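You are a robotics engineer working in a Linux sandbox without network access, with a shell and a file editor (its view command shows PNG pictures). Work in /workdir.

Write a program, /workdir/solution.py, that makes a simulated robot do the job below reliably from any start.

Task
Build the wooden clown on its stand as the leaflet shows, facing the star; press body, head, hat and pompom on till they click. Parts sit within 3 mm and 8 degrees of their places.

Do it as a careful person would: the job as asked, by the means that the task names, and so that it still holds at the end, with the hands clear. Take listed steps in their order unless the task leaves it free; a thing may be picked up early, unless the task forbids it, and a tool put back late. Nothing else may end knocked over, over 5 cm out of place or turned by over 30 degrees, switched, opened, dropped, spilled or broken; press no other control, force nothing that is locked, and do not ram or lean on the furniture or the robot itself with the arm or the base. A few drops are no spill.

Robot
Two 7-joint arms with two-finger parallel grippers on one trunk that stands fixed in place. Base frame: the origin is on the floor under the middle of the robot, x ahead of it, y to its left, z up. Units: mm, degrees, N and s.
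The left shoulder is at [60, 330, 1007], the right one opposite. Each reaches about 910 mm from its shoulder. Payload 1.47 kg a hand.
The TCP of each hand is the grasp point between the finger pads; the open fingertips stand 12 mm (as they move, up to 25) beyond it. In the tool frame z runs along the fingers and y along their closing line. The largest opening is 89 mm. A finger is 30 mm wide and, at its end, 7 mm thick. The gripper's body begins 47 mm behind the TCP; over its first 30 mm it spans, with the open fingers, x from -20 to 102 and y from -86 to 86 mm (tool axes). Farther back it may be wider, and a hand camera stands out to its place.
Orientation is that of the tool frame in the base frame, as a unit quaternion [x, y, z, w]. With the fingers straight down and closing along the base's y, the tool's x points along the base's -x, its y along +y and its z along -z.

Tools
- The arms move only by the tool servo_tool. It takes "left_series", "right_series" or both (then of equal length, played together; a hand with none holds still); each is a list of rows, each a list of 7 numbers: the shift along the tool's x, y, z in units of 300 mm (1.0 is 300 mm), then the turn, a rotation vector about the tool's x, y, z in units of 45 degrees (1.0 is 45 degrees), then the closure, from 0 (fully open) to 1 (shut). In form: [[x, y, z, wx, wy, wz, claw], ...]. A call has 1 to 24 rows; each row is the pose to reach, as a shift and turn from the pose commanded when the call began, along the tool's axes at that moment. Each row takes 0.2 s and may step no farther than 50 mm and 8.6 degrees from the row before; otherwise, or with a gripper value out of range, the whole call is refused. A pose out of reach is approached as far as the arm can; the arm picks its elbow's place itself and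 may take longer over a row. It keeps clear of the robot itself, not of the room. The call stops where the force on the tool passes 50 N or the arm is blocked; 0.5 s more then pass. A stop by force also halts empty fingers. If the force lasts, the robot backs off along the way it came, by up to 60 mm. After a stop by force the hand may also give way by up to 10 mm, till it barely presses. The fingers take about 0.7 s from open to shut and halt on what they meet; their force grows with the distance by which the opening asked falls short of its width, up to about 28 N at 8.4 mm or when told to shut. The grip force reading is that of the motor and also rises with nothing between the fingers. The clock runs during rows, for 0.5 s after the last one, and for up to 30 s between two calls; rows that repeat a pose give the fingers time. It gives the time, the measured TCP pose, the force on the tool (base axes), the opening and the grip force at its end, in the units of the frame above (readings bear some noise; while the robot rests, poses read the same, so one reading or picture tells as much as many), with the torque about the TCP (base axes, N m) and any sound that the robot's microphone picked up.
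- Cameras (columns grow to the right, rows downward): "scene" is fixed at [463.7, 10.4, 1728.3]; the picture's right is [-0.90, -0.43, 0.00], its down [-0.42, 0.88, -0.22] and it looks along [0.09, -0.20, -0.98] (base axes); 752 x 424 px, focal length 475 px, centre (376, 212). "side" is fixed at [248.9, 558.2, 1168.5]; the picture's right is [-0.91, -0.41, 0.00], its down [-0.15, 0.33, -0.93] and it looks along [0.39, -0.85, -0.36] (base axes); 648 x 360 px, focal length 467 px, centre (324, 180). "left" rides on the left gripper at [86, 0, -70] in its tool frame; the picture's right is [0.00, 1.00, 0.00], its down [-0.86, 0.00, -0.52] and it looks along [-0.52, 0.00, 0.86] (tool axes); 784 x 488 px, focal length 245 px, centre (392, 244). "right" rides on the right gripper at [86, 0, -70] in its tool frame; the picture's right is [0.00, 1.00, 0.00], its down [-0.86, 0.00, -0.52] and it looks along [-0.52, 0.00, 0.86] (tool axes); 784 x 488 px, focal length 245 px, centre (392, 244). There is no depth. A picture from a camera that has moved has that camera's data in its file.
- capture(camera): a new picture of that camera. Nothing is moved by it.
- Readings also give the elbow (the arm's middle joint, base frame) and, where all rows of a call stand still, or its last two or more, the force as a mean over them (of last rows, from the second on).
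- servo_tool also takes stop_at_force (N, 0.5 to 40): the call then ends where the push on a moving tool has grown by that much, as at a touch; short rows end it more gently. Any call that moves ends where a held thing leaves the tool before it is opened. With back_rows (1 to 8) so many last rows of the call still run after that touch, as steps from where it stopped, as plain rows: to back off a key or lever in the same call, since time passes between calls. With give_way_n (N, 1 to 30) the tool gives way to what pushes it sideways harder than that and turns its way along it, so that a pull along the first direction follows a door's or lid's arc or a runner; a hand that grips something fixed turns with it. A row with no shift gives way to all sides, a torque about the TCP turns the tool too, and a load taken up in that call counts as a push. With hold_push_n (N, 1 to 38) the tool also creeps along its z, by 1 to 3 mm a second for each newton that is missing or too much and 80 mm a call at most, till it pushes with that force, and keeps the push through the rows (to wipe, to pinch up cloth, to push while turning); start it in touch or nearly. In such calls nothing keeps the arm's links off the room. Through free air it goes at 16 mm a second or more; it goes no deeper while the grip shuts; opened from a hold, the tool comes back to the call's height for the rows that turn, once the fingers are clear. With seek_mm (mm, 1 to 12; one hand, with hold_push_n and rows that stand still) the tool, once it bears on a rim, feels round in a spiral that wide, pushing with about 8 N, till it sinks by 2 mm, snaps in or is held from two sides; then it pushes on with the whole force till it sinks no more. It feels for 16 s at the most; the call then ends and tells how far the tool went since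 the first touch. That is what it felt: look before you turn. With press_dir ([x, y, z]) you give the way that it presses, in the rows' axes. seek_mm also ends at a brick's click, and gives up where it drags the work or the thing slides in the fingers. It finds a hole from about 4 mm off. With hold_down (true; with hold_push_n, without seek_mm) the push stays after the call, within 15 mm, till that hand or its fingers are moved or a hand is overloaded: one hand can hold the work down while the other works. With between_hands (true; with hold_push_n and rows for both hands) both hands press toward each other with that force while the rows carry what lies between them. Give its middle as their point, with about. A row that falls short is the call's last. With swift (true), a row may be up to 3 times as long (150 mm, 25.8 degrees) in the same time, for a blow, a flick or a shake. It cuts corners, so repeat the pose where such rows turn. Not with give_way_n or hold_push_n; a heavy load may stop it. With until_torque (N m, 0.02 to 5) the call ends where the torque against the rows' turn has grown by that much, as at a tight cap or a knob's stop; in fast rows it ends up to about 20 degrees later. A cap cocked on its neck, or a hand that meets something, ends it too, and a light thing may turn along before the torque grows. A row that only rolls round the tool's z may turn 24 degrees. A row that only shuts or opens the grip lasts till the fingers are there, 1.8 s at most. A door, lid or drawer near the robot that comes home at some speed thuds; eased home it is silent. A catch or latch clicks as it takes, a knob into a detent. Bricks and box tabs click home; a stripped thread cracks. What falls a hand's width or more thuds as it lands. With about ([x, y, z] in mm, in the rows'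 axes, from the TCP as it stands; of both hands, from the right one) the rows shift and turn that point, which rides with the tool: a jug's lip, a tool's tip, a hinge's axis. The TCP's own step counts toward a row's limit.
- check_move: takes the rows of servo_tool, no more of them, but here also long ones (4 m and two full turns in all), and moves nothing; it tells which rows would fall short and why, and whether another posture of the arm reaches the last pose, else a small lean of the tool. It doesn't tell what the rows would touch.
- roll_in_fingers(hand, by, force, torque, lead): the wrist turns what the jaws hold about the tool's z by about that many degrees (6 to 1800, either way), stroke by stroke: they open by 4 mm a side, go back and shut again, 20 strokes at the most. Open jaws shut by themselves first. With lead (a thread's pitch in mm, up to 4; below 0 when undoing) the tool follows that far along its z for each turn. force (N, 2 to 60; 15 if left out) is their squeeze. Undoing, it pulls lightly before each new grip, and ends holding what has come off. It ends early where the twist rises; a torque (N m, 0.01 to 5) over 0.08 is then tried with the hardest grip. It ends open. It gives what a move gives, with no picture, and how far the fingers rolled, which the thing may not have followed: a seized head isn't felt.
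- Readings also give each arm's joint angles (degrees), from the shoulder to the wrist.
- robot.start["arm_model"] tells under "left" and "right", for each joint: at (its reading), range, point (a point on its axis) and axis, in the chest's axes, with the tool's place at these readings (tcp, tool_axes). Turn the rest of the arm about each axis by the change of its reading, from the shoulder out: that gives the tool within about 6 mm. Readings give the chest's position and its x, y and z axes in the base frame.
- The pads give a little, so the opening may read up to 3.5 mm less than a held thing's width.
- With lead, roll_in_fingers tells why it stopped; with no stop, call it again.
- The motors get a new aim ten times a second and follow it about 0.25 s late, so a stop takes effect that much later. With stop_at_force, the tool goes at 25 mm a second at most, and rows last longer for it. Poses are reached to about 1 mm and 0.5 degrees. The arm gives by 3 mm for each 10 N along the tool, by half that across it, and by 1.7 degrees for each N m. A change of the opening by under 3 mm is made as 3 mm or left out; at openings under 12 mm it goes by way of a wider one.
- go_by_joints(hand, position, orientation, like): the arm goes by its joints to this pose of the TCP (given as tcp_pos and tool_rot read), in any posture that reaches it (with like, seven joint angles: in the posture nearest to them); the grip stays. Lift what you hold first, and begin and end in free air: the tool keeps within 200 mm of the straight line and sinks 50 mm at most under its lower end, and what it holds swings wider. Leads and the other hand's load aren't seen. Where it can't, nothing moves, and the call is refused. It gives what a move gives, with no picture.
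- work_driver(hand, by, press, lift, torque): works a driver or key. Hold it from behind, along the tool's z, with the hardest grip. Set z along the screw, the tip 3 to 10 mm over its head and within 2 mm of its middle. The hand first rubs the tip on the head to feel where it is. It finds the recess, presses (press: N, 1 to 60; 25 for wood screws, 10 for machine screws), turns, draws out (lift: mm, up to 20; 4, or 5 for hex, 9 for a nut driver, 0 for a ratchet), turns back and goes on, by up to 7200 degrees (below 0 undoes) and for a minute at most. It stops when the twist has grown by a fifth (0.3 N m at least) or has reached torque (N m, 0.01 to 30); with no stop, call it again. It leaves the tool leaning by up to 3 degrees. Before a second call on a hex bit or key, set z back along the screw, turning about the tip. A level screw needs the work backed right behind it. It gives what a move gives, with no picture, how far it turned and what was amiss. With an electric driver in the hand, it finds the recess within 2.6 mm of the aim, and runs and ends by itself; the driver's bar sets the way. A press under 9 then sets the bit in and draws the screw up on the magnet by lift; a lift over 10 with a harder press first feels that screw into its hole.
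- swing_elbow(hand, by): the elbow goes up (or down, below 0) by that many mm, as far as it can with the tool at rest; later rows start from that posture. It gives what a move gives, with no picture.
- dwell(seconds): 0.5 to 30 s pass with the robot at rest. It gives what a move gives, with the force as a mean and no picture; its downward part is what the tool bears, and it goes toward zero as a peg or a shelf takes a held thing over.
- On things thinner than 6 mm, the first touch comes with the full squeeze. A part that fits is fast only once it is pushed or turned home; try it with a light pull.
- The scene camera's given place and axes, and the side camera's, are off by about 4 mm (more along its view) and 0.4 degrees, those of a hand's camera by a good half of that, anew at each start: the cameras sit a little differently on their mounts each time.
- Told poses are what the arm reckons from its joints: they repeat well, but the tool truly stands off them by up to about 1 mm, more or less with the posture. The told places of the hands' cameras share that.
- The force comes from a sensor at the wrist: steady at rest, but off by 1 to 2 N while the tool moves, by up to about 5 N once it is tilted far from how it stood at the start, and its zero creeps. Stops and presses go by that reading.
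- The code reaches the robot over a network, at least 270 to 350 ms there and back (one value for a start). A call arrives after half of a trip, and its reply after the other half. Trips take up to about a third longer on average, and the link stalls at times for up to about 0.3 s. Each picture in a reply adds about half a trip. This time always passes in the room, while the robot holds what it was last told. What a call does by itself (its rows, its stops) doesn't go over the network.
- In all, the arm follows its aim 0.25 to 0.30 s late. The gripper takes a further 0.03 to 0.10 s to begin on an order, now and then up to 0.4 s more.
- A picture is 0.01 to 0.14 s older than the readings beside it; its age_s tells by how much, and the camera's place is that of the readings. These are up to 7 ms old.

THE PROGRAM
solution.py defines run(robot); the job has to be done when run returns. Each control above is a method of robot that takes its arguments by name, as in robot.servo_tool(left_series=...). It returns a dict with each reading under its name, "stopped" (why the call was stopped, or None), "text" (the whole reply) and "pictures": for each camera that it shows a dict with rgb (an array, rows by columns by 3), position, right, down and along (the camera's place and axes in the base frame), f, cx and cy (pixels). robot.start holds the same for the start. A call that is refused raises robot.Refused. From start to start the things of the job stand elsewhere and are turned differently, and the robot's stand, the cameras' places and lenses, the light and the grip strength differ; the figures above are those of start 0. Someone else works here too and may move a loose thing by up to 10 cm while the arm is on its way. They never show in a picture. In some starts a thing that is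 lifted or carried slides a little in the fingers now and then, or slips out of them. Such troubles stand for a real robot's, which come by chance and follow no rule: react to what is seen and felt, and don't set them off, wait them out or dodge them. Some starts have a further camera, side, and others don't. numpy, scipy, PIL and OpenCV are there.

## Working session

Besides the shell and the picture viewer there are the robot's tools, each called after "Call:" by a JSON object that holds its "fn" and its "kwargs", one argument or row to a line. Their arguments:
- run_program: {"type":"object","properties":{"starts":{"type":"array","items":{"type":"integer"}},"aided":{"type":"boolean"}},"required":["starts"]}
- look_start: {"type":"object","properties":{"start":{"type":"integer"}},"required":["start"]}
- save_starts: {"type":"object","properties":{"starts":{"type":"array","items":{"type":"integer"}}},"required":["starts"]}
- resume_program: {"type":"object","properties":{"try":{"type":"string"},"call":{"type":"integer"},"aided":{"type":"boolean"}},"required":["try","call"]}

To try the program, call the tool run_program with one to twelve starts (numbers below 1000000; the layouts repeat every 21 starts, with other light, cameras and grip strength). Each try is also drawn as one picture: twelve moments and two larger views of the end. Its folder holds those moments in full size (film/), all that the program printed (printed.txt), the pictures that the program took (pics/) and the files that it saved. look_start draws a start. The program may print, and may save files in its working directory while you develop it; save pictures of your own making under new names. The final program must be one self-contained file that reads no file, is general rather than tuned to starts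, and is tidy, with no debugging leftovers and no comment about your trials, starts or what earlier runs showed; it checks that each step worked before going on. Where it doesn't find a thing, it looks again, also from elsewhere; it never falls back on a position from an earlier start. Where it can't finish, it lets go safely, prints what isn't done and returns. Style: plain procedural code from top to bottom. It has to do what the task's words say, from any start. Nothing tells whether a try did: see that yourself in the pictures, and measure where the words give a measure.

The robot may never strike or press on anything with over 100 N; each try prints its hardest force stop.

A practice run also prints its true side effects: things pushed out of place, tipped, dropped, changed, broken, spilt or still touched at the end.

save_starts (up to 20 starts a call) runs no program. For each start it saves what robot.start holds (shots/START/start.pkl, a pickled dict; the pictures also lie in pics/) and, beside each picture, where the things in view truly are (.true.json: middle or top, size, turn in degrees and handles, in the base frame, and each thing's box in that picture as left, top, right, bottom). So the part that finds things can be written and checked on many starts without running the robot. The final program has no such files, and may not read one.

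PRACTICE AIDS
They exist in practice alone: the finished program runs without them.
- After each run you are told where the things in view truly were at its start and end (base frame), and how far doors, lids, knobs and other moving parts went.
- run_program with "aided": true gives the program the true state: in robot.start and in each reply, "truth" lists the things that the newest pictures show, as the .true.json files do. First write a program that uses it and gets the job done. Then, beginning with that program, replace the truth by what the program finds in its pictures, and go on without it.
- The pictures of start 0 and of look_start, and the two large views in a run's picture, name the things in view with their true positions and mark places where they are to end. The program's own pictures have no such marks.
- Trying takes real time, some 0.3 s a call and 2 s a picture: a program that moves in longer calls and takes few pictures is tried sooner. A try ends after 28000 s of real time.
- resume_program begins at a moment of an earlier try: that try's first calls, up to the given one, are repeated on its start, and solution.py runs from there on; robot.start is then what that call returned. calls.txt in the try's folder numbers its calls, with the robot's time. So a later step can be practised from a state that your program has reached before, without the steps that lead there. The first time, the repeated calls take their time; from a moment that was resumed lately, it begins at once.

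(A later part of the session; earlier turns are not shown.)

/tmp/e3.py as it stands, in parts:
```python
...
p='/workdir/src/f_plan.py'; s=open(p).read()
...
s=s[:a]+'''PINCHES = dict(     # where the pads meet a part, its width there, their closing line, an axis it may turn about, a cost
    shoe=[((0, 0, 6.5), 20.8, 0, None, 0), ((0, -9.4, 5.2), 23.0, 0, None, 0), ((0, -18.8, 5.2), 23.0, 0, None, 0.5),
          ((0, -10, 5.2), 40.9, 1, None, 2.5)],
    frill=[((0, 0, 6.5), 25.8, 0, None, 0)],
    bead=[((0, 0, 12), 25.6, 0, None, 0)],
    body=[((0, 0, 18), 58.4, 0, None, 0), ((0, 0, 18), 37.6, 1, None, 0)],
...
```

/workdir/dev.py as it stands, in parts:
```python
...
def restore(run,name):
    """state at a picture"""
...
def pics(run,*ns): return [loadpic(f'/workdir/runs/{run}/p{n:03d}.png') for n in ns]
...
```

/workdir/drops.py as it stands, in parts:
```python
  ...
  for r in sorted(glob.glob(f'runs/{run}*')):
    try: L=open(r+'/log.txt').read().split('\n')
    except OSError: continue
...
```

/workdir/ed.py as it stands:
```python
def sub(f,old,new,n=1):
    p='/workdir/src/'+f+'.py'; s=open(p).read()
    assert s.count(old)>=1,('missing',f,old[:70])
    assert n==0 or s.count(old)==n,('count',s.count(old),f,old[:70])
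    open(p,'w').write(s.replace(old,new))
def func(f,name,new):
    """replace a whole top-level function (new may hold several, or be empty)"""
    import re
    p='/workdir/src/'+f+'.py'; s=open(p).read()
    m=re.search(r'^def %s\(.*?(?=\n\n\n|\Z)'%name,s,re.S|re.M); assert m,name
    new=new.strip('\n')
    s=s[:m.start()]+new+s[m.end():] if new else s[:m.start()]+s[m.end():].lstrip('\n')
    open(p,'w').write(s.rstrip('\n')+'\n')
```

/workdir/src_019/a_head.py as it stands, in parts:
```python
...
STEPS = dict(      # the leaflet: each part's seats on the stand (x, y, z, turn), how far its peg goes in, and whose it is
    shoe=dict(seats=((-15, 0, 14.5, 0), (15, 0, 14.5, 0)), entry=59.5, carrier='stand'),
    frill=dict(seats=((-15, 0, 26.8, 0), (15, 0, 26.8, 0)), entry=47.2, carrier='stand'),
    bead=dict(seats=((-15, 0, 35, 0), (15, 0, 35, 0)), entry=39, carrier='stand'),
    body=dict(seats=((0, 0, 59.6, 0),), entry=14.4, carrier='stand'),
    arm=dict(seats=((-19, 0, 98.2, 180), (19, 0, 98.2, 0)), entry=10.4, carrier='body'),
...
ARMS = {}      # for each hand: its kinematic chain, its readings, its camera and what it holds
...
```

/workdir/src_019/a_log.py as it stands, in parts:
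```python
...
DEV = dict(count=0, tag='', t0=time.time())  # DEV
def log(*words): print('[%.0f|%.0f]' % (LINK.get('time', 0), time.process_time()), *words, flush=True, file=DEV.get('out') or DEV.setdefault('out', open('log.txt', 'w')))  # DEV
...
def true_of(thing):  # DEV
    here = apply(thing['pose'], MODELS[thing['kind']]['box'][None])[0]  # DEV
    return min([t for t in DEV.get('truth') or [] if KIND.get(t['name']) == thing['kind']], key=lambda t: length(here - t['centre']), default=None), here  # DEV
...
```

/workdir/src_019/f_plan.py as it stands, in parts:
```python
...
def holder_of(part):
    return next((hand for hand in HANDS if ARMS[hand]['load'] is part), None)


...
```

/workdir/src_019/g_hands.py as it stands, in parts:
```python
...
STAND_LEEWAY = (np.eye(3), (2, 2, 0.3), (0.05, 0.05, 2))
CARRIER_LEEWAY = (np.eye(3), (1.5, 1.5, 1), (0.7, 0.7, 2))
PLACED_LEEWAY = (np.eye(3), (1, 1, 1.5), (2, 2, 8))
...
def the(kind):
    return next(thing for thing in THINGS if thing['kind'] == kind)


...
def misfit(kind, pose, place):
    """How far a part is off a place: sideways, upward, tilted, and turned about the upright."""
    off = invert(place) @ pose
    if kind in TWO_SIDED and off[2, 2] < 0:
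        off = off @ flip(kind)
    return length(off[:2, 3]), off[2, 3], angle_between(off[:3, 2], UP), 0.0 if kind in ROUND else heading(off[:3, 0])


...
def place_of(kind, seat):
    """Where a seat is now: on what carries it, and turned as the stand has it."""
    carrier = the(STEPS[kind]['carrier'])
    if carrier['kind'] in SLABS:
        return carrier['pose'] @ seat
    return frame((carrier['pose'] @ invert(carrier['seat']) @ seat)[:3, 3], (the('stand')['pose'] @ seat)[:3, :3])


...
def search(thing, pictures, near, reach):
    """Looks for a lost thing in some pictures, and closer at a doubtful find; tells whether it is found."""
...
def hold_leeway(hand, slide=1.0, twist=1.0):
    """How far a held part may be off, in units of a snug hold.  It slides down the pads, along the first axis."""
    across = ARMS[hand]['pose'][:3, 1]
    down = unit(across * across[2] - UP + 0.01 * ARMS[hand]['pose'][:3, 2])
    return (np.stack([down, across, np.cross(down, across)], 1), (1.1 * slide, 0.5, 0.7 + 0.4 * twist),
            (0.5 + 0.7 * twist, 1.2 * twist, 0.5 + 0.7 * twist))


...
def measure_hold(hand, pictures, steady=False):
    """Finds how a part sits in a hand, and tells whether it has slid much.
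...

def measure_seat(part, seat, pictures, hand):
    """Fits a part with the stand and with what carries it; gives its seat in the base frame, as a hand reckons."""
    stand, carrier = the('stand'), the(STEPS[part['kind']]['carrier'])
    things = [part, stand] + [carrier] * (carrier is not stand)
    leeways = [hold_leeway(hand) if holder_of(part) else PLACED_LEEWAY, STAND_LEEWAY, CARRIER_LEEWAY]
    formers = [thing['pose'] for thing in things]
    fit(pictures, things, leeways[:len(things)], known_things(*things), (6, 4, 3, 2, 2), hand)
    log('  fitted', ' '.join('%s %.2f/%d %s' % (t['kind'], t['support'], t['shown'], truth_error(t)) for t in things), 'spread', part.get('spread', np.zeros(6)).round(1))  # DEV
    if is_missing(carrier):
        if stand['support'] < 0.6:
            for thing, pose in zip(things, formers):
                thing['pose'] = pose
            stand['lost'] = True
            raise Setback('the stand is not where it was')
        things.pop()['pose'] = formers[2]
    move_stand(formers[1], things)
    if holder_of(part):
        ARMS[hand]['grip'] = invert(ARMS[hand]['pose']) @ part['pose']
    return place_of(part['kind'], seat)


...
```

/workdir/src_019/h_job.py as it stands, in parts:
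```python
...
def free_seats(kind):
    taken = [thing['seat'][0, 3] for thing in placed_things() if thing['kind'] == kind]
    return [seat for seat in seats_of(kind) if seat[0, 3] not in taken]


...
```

```bash
cd /workdir && cat dev.py src/a_log.py | cut -c1-220; cat bench.py | head -60
```

```text
import sys,glob,json,pickle,time,os
for m in sorted(glob.glob('/workdir/src/*.py')): exec(compile(open(m).read(),m,'exec'))
from PIL import Image
DEV['out']=sys.stdout
np.set_printoptions(precision=2,suppress=True,linewidth=220)
KIND={'doll stand':'stand','clown shoe':'shoe','ankle frill':'frill','striped leg bead':'bead','clown body':'body','clown arm':'arm','neck ruff':'ruff','clown head':'head','yarn hair ring':'hair','clown hat':'hat','pompo
build_models(); build_colour_table(); ROOM['top']=740.
def sheet(ims,cols,out='/tmp/a.png'):
    h,w=ims[0].shape[:2]
    W=np.zeros((h*((len(ims)+cols-1)//cols),w*cols,3),np.uint8)
    for k,i in enumerate(ims): W[(k//cols)*h:(k//cols+1)*h,(k%cols)*w:(k%cols+1)*w]=i
    Image.fromarray(W).save(out)
def show(pic,things,around=(),half=None,size=360,ctr=None,label=''):
    P=centre_of(things[0]) if ctr is None else ctr
    half=half or MODELS[things[0]['kind']]['radius']*1.25+3
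    uv,d=project(pic,P); r=half*pic['f']/d; k=size/2/r
    A=np.array([[1/k,0,uv[0]-r-.5+.5/k],[0,1/k,uv[1]-r-.5+.5/k]])
    im=np.clip(cv2.warpAffine(pic['rgb']*[1.05,1.15,1.2],A,(size,size),flags=cv2.INTER_CUBIC|cv2.WARP_INVERSE_MAP),0,255).astype(np.uint8)
    for t in things:
        line=outline(pic,MODELS[t['kind']]['pieces'],t['pose'],bodies_in(pic,[o for o in [*things,*around] if o is not t]))
        if line is None: continue
        off,fitn=find_edges(pic,line,2)
        for p,n,o,f in zip(line['pixels'],line['normals'],off*line['coarse'],fitn):
            a=(p-uv+r)*k; b=(p+n*o-uv+r)*k
            cv2.circle(im,(int(a[0]),int(a[1])),1,(255,0,255),-1)
            if f>0.12: cv2.line(im,(int(a[0]),int(a[1])),(int(b[0]),int(b[1])),(0,255,0),1)
    if label: cv2.putText(im,label,(3,14),0,0.45,(0,0,0),3); cv2.putText(im,label,(3,14),0,0.45,(255,255,255),1)
    return im
def classes(pic):
    pal=np.array([(90,120,140),(255,255,255),(20,20,20),(255,0,0),(0,60,255),(255,255,0),(200,130,60),(0,220,100)],float)
    P=MODELS['colours'][pic['index']]
    im=P@pal+(1-P.sum(2,keepdims=True))*[255,0,255]
    im[~pic['clear']]*=0.6
    return im.clip(0,255).astype(np.uint8)
def oldpic(f,h='right',corr=None,table=None):
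    c=json.load(open(f.replace('.png','.json')))
    T=frame(c['position'],Rotation.from_matrix(np.array([c['right'],c['down'],c['along']]).T).as_matrix())
    hands=[]
    for k in HANDS:
        tool=T@invert(CAMERA_MOUNT) if k==h else frame(c[k+'_tcp_pos'],Rotation.from_quat(c[k+'_tool_rot']).as_matrix())
        hands.append((hand_pieces(c[k+'_width'])[:10 if k==h else 99],tool))
    p=dict(raw=np.array(Image.open(f).convert('RGB')),pose=T if corr is None else T@corr,f=c['f'],centre=np.array([c['cx'],c['cy']],float),hand=h,hands=hands,doubt=0.4,truth=c.get('truth',[]),name=f)
    develop(p,table_colour([p]) if table is None else table)
    return p
def loadpic(f,table=None):
    s=pickle.load(open(f.replace('.png','.pkl'),'rb'))
    p=dict(raw=np.array(Image.open(f.replace('.pkl','.png')).convert('RGB')),told=s['told'],pose=s['pose'],f=s['f'],centre=s['centre'],hand=s['hand'],doubt=0.4,truth=s['truth'],name=f,state=s,
      hands=[(hand_pieces(s['arms'][h]['opening'])[:10 if h==s['hand'] else None],s['arms'][h]['pose']) for h in HANDS])
    if table is None: table=s['arms'][s['hand']]['table']
    if table is not None: develop(p,table)
    return p
def loadsurvey(run,cal=True):
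    n=int(run.split('start')[-1])%21
    load_arms(pickle.load(open(f'/workdir/shots/{n%20}/start.pkl','rb')))
    ps=[loadpic(f) for f in sorted(glob.glob(f'/workdir/runs/{run}/p0*.png'))[:12]]
    ROOM.update(top=740.0, front=490.0, wall=-480.0, leaflet=([0],[845.0]), clutter=np.zeros((0, 3)))
    for h in HANDS: ARMS[h]['table']=table_colour([p for p in ps if p['hand']==h])
    for p in ps: develop(p,ARMS[p['hand']]['table'])
    for h in HANDS: ARMS[h]['mount']=np.eye(4)
    for p in ps: p['pose']=p['told']
    if cal:
        fit(ps,[],[],reaches=(16,10,6,3,2),calibrate=True)
        measure_room(ps)
    truth={}
    for p in ps:
        for t in p['truth'] or []: truth[(t['name'],tuple(t['centre']))]=t
    return ps,[dict(t,kind=KIND[t['name']]) for t in truth.values() if t['name'] in KIND]
RUNS=['007_start2','007_start13','008_start7','008_start8','008_start10','008_start11','008_start14']
def mvec(h): return np.r_[ARMS[h]['mount'][:3,3],to_vector(ARMS[h]['mount'][:3,:3])]
def truepose(t,sign=1):
    R=turn('ZX',t['yaw'],sign*t['tilt']); k=t['kind']
    return frame(np.array(t['centre'])-R@MODELS[k]['box'],R)
def load12(run,pat):
    ps=[]
    for f in sorted(glob.glob(f'/workdir/runs/{run}_start12/{pat}.png')):
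        p=oldpic(f,table=TABLE12); p['told']=p['pose']; p['pose']=p['told']@ARMS['right']['mount']
        p['truth']=[dict(t,kind=KIND[t['name']]) for t in p['truth'] if t['name'] in KIND]
        ps.append(p)
    return ps
def init12():
    global TABLE12
    load_arms(pickle.load(open('/workdir/shots/12/start.pkl','rb')))
    TABLE12=table_colour([oldpic(f) for f in glob.glob('/workdir/runs/004_start12/*_0.png')])
    ps=load12('004','*_0')[:8]
    fit(ps,[],[],reaches=(16,10,6,3,2),calibrate=True)
def loadclose(run):
    """survey + close pictures, things from truth; returns list of scenes (pictures, thing, around)"""
    ps,tr=loadsurvey(run)
    things=[dict(kind=t['kind'],pose=truepose(t),truth=t) for t in tr]
    for f in sorted(glob.glob(f'/workdir/runs/{run}/p0*.png'))[12:]:
        p=loadpic(f); p['pose']=p['told']@ARMS[p['hand']]['mount']; ps.append(p)
    for t in things:
        t['pics']=[p for p in ps if any(x['name']==t['truth']['name'] and x['centre']==t['truth']['centre'] for x in p['truth']) and within(p,project(p,centre_of(t))[0],10) and project(p,centre_of(t))[1]<230]
        t['pics'].sort(key=lambda p:(p['state']['tag']!=t['kind'],project(p,centre_of(t))[1]))
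    return ps,things
def boxc(t): return apply(t['pose'],MODELS[t['kind']]['box'][None])[0]
def restore(run,name):
    """state at a picture"""
    n=int(run.split('start')[-1])%21
    load_arms(pickle.load(open(f'/workdir/shots/{n%20}/start.pkl','rb')))
    s=pickle.load(open(f'/workdir/runs/{run}/{name}.pkl','rb'))
    ROOM.update(s['room'],clutter=np.zeros((0,3))); THINGS[:]=[dict(t) for t in s['things']]
    for h in HANDS:
        ARMS[h].update({k:v for k,v in s['arms'][h].items() if v is not None}); ARMS[h]['parked']=inverse(h,PARKING[h])[0][0]
        ARMS[h]['load']=None if s['loads'][h] is None else THINGS[s['loads'][h]]
        ARMS[h].setdefault('width',ARMS[h]['opening'])
    DEV['truth']=s['truth']
    return s
def pics(run,*ns): return [loadpic(f'/workdir/runs/{run}/p{n:03d}.png') for n in ns]
def restore_room(run,name):
    s=restore(run,name); ROOM.update(pickle.load(open(f'/workdir/rooms/{run}.pkl','rb'))['room']); return s
def room_map(scale=1.6,extra=()):
    im=np.full((int(480*scale),int(1000*scale),3),255,np.uint8)
    def px(p): return np.c_[(400-p[:,1])*scale,(920-p[:,0])*scale].astype(int)
    def dots(p,c):
        for (u,v),cc in zip(px(p),np.broadcast_to(c,(len(p),3))): cv2.circle(im,(u,v),2,tuple(map(int,cc)),-1)
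    c=ROOM['clutter']; c=c[np.argsort(c[:,2])]; dots(c,np.c_[np.clip((c[:,2]-740)*2.2,0,255),0*c[:,2]+120,255-np.clip((c[:,2]-740)*2.2,0,255)])
    dots(points_of(known_things()),(0,0,0))
    ys=np.arange(-600,400,2.); dots(np.c_[np.interp(ys,*ROOM['leaflet']),ys],(0,200,0))
    for p,c in extra: dots(p,c)
    return im
import json, time, pickle  # DEV
from PIL import Image  # DEV
np.set_printoptions(precision=1, suppress=True, linewidth=220)  # DEV
DEV = dict(count=0, tag='', t0=time.time())  # DEV
def log(*words): print('[%.0f|%.0f]' % (LINK.get('time', 0), time.process_time()), *words, flush=True, file=DEV.get('out') or DEV.setdefault('out', open('log.txt', 'w')))  # DEV
def remarks(reply): return ' | '.join(l for l in reply['text'].split('\n') if not l.startswith(('left_', 'right_', 'chest', 'time', 'truth')))[:400]  # DEV
def keep(picture, shot):  # DEV
    DEV['count'] += 1  # DEV
    picture['name'] = name = 'p%03d' % DEV['count']  # DEV
    DEV['truth'] = shot.get('truth')  # DEV
    Image.fromarray(picture['raw']).save(name + '.png', compress_level=1)  # DEV
    state = dict(hand=picture['hand'], told=picture['told'], pose=picture['pose'], f=picture['f'], centre=picture['centre'], truth=shot.get('truth'), tag=DEV['tag'], time=LINK['time'],  # DEV
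                 arms={h: {k: ARMS[h].get(k) for k in ('pose', 'opening', 'joints', 'mount', 'table', 'grip')} for h in HANDS},  # DEV
                 things=[{k: v for k, v in t.items() if k in ('kind', 'pose', 'seat', 'lost', 'fallen', 'inspected', 'clicked', 'score', 'fault', 'misses')} for t in THINGS], room={k: v for k, v in ROOM.items() if k != '
    pickle.dump(state, open(name + '.pkl', 'wb'))  # DEV
    log('picture', name, picture['hand'], DEV['tag'])  # DEV
KIND = {'doll stand': 'stand', 'clown shoe': 'shoe', 'ankle frill': 'frill', 'striped leg bead': 'bead', 'clown body': 'body', 'clown arm': 'arm', 'neck ruff': 'ruff', 'clown head': 'head', 'yarn hair ring': 'hair', 'clo
def true_of(thing):  # DEV
    here = apply(thing['pose'], MODELS[thing['kind']]['box'][None])[0]  # DEV
    return min([t for t in DEV.get('truth') or [] if KIND.get(t['name']) == thing['kind']], key=lambda t: length(here - t['centre']), default=None), here  # DEV
def truth_error(thing):  # DEV
    t, here = true_of(thing)  # DEV
    if t is None: return ''  # DEV
    return '<err %s tilt %.0f/%.0f yaw %.0f>' % (here - t['centre'], angle_between(thing['pose'][:3, 2], UP), t['tilt'], 0 if thing['kind'] in ROUND else (heading(thing['pose'][:3, 0]) - t['yaw'] + 180) % 360 - 180)  # D
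def true_seat(thing):  # DEV
    t, s = true_of(thing)[0], true_of(the('stand'))[0]  # DEV
    if t is None or s is None: return ''  # DEV
    return '%s size %s tilt %s yaw %.0f' % ((np.array(t['centre']) - np.r_[s['centre'][:2], 740]) @ turn('Z', s['yaw']), t['size'], t['tilt'], (t['yaw'] - s['yaw'] + 180) % 360 - 180)  # DEV
from dev import *
DEV['out']=open('/dev/null','w')
ORDER=[k for k in STEPS for _ in STEPS[k]['seats']]
def stage(run,i):
    d=pickle.load(open(f'rooms/{run}.pkl','rb')); load_arms(pickle.load(open('/workdir/shots/%d/start.pkl'%(int(run.split('start')[1])%21%20),'rb')))
    ROOM.update(d['room']); THINGS[:]=[dict(t) for t in d['things']]
    for h in HANDS: ARMS[h]['parked']=ARMS[h]['joints']=inverse(h,PARKING[h])[0][0]; ARMS[h]['pose']=PARKING[h]
    r=the('rack')
    if r['pose'][0,0]<0: r['pose']=r['pose']@frame(rotation=turn('Z',180))
    for k in ORDER[:i]:
        p=next(t for t in THINGS if t['kind']==k and 'seat' not in t); s=free_seats(k)[0]; p.update(seat=s,pose=the('stand')['pose']@s,fault=None)
    return next(t for t in THINGS if t['kind']==ORDER[i] and 'seat' not in t)
def drop(part,rng):
    k=part['kind']; obs=obstacles_besides(part); m=MODELS[k]
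    while True:
        spot=np.array([rng.uniform(505,850),rng.uniform(ROOM['wall']+30,ROOM['wall']+730),0])
        pose=set_on_table(k,turn('Z',rng.uniform(0,360))@m['rests'][rng.integers(len(m['rests']))],spot)
        pts=apply(pose,m['hull'])
        if edge_gap(pts).min()>1 and distance_to(m['core'],apply(invert(pose),obs[length(obs-centre_of(dict(kind=k,pose=pose)))<100])).min(initial=9)>0.5 and ground(pts).max()<741: part['pose']=pose; return
def best(part): return min(p[0].min() for p in first_holds(part)[3].values())
if __name__=='__main__':
    rng=np.random.default_rng(int(sys.argv[1])); res=[]
    for n in range(int(sys.argv[2])):
        run='015_start%d'%rng.choice([0,1,2,3,4,5,6,7,8,9,10,12]); i=rng.integers(14); part=stage(run,i); drop(part,rng)
        how='pick' if np.isfinite(best(part)) else None
        b=the('balloon'); b0=b['pose']
        for x in RACK_HOLES[1:]:
            if not how and length((centre_of(b)-centre_of(part))[:2])<200:
                b['pose']=the('rack')['pose']@frame((x,0,3))
                if np.isfinite(best(part)): how='replant'
                b['pose']=b0
        if not how:
            try: plan_shove(part); how='shove'
            except Setback: how='none'
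        res.append((run,i,part['kind'],part['pose'],how))
        if how!='pick': print(run,part['kind'],centre_of(part).round(),'rack y %.0f'%the('rack')['pose'][1,3],'stand',centre_of(the('stand'))[:2].round(),how,flush=True)
    pickle.dump(res,open('/tmp/bench%s.pkl'%sys.argv[1],'wb'))
```

```bash
cd /workdir && cat > e.py <<'EOF'
from ed import *
sub('g_hands', '''def measure_seat(part, seat, pictures, hand):
    """Fits a part with the stand and with what carries it; gives its seat in the base frame, as a hand reckons."""
''', '''def measure_seat(part, seat, pictures, hand, steady=False):
    """Fits a part with the stand and with what carries it; gives its seat in the base frame, as a hand reckons.

    Stand and carrier are given little leeway if they are steady: just seen from all sides.
    """
''')
sub('g_hands', '''    leeways = [hold_leeway(hand) if holder_of(part) else PLACED_LEEWAY, STAND_LEEWAY, CARRIER_LEEWAY]
''', '''    leeways = [hold_leeway(hand) if holder_of(part) else PLACED_LEEWAY]
    leeways += [(axes, *np.multiply(sizes, DEV.get('k', 0.15) if steady else 1)) for axes, *sizes in (STAND_LEEWAY, CARRIER_LEEWAY)]
''')
EOF
./py e.py; cat > t1.py <<'EOF'
from dev import *
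import re,collections
DEV['out']=open('/dev/null','w')
res=collections.defaultdict(list)
for r in sorted(glob.glob('runs/018*')+glob.glob('runs/019*'))[int(sys.argv[1])::2]:
    run=r[5:]; rnd=0; ps=[]
    for line in open(r+'/log.txt'):
        if '== ' in line: rnd=0; ps=[]; first=0
        m=re.search(r'picture p(\d+) (\w+)',line)
        if m: ps.append((int(m[1]),m[2]))
        if 'line up' in line:
            if rnd==0: first=len(ps)
            if rnd==1 and first==4 and len(ps)==2:
                out=[]
                for k in (1,0.3,0.15,0.05):
                    restore(run,'p%03d'%ps[-1][0]); hand=ps[-1][1]; arm=ARMS[hand]; arm['settled']=arm['grip']; part=arm['load']
                    part['pose']=arm['pose']@arm['grip']
                    P=pics(run,*[p[0] for p in ps]); DEV['k']=k
                    DEV['truth']=(P[0]['truth'] or [])+(P[1]['truth'] or [])
                    try:
                        measure_hold(hand,P,True)
                        seat=min(free_seats(part['kind']),key=lambda seat: misfit(part['kind'],part['pose'],place_of(part['kind'],seat))[0])
                        measure_seat(part,seat,P,hand,True)
                        c=the(STEPS[part['kind']]['carrier'])
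                        (t1,h1),(t2,h2)=true_of(part),true_of(c)
                        out.append(np.hypot(*((h1-t1['centre'])-(h2-t2['centre']))[:2]))
                    except Exception as e: print(run,ps,repr(e)); break
                if len(out)==4: res[part['kind']].append(out)
            rnd+=1; ps=[]
pickle.dump(dict(res),open('/tmp/res%s.pkl'%sys.argv[1],'wb'))
EOF
(timeout 560 ./py t1.py 0 & timeout 560 ./py t1.py 1; wait); cat > /tmp/s.py <<'EOF'
import pickle,numpy as np
R=[pickle.load(open('/tmp/res%d.pkl'%i,'rb')) for i in (0,1)]
for k in ['shoe','frill','bead','body','arm','ruff','head','hair','hat','pompom','balloon']:
    v=np.array(R[0].get(k,[])+R[1].get(k,[]))
    print('%-8s n %2d'%(k,len(v)),' | '.join('rms %.2f max %.1f'%(np.sqrt((c**2).mean()),c.max()) for c in v.T))
EOF
./py /tmp/s.py
```

```text
shoe     n 33 rms 0.60 max 1.5 | rms 0.59 max 1.5 | rms 0.58 max 1.4 | rms 0.57 max 1.4
frill    n 27 rms 0.64 max 1.2 | rms 0.61 max 1.1 | rms 0.61 max 1.1 | rms 0.61 max 1.1
bead     n 30 rms 0.59 max 1.1 | rms 0.58 max 1.1 | rms 0.58 max 1.1 | rms 0.58 max 1.1
body     n 15 rms 0.66 max 1.1 | rms 0.62 max 1.0 | rms 0.59 max 1.0 | rms 0.58 max 1.0
arm      n 32 rms 0.96 max 1.8 | rms 0.95 max 1.8 | rms 0.95 max 1.8 | rms 0.94 max 1.8
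ruff     n 17 rms 1.41 max 2.9 | rms 1.21 max 2.6 | rms 1.20 max 2.7 | rms 1.20 max 2.8
head     n 14 rms 0.59 max 1.0 | rms 0.52 max 1.0 | rms 0.53 max 1.0 | rms 0.53 max 1.0
hair     n 14 rms 1.03 max 2.3 | rms 0.86 max 1.4 | rms 0.86 max 1.4 | rms 0.87 max 1.5
hat      n 14 rms 0.98 max 2.2 | rms 0.78 max 1.4 | rms 0.75 max 1.2 | rms 0.75 max 1.1
pompom   n 14 rms 0.80 max 1.1 | rms 0.80 max 1.1 | rms 0.81 max 1.1 | rms 0.82 max 1.1
balloon  n 16 rms 1.09 max 3.1 | rms 0.77 max 1.3 | rms 0.73 max 1.2 | rms 0.72 max 1.2
```

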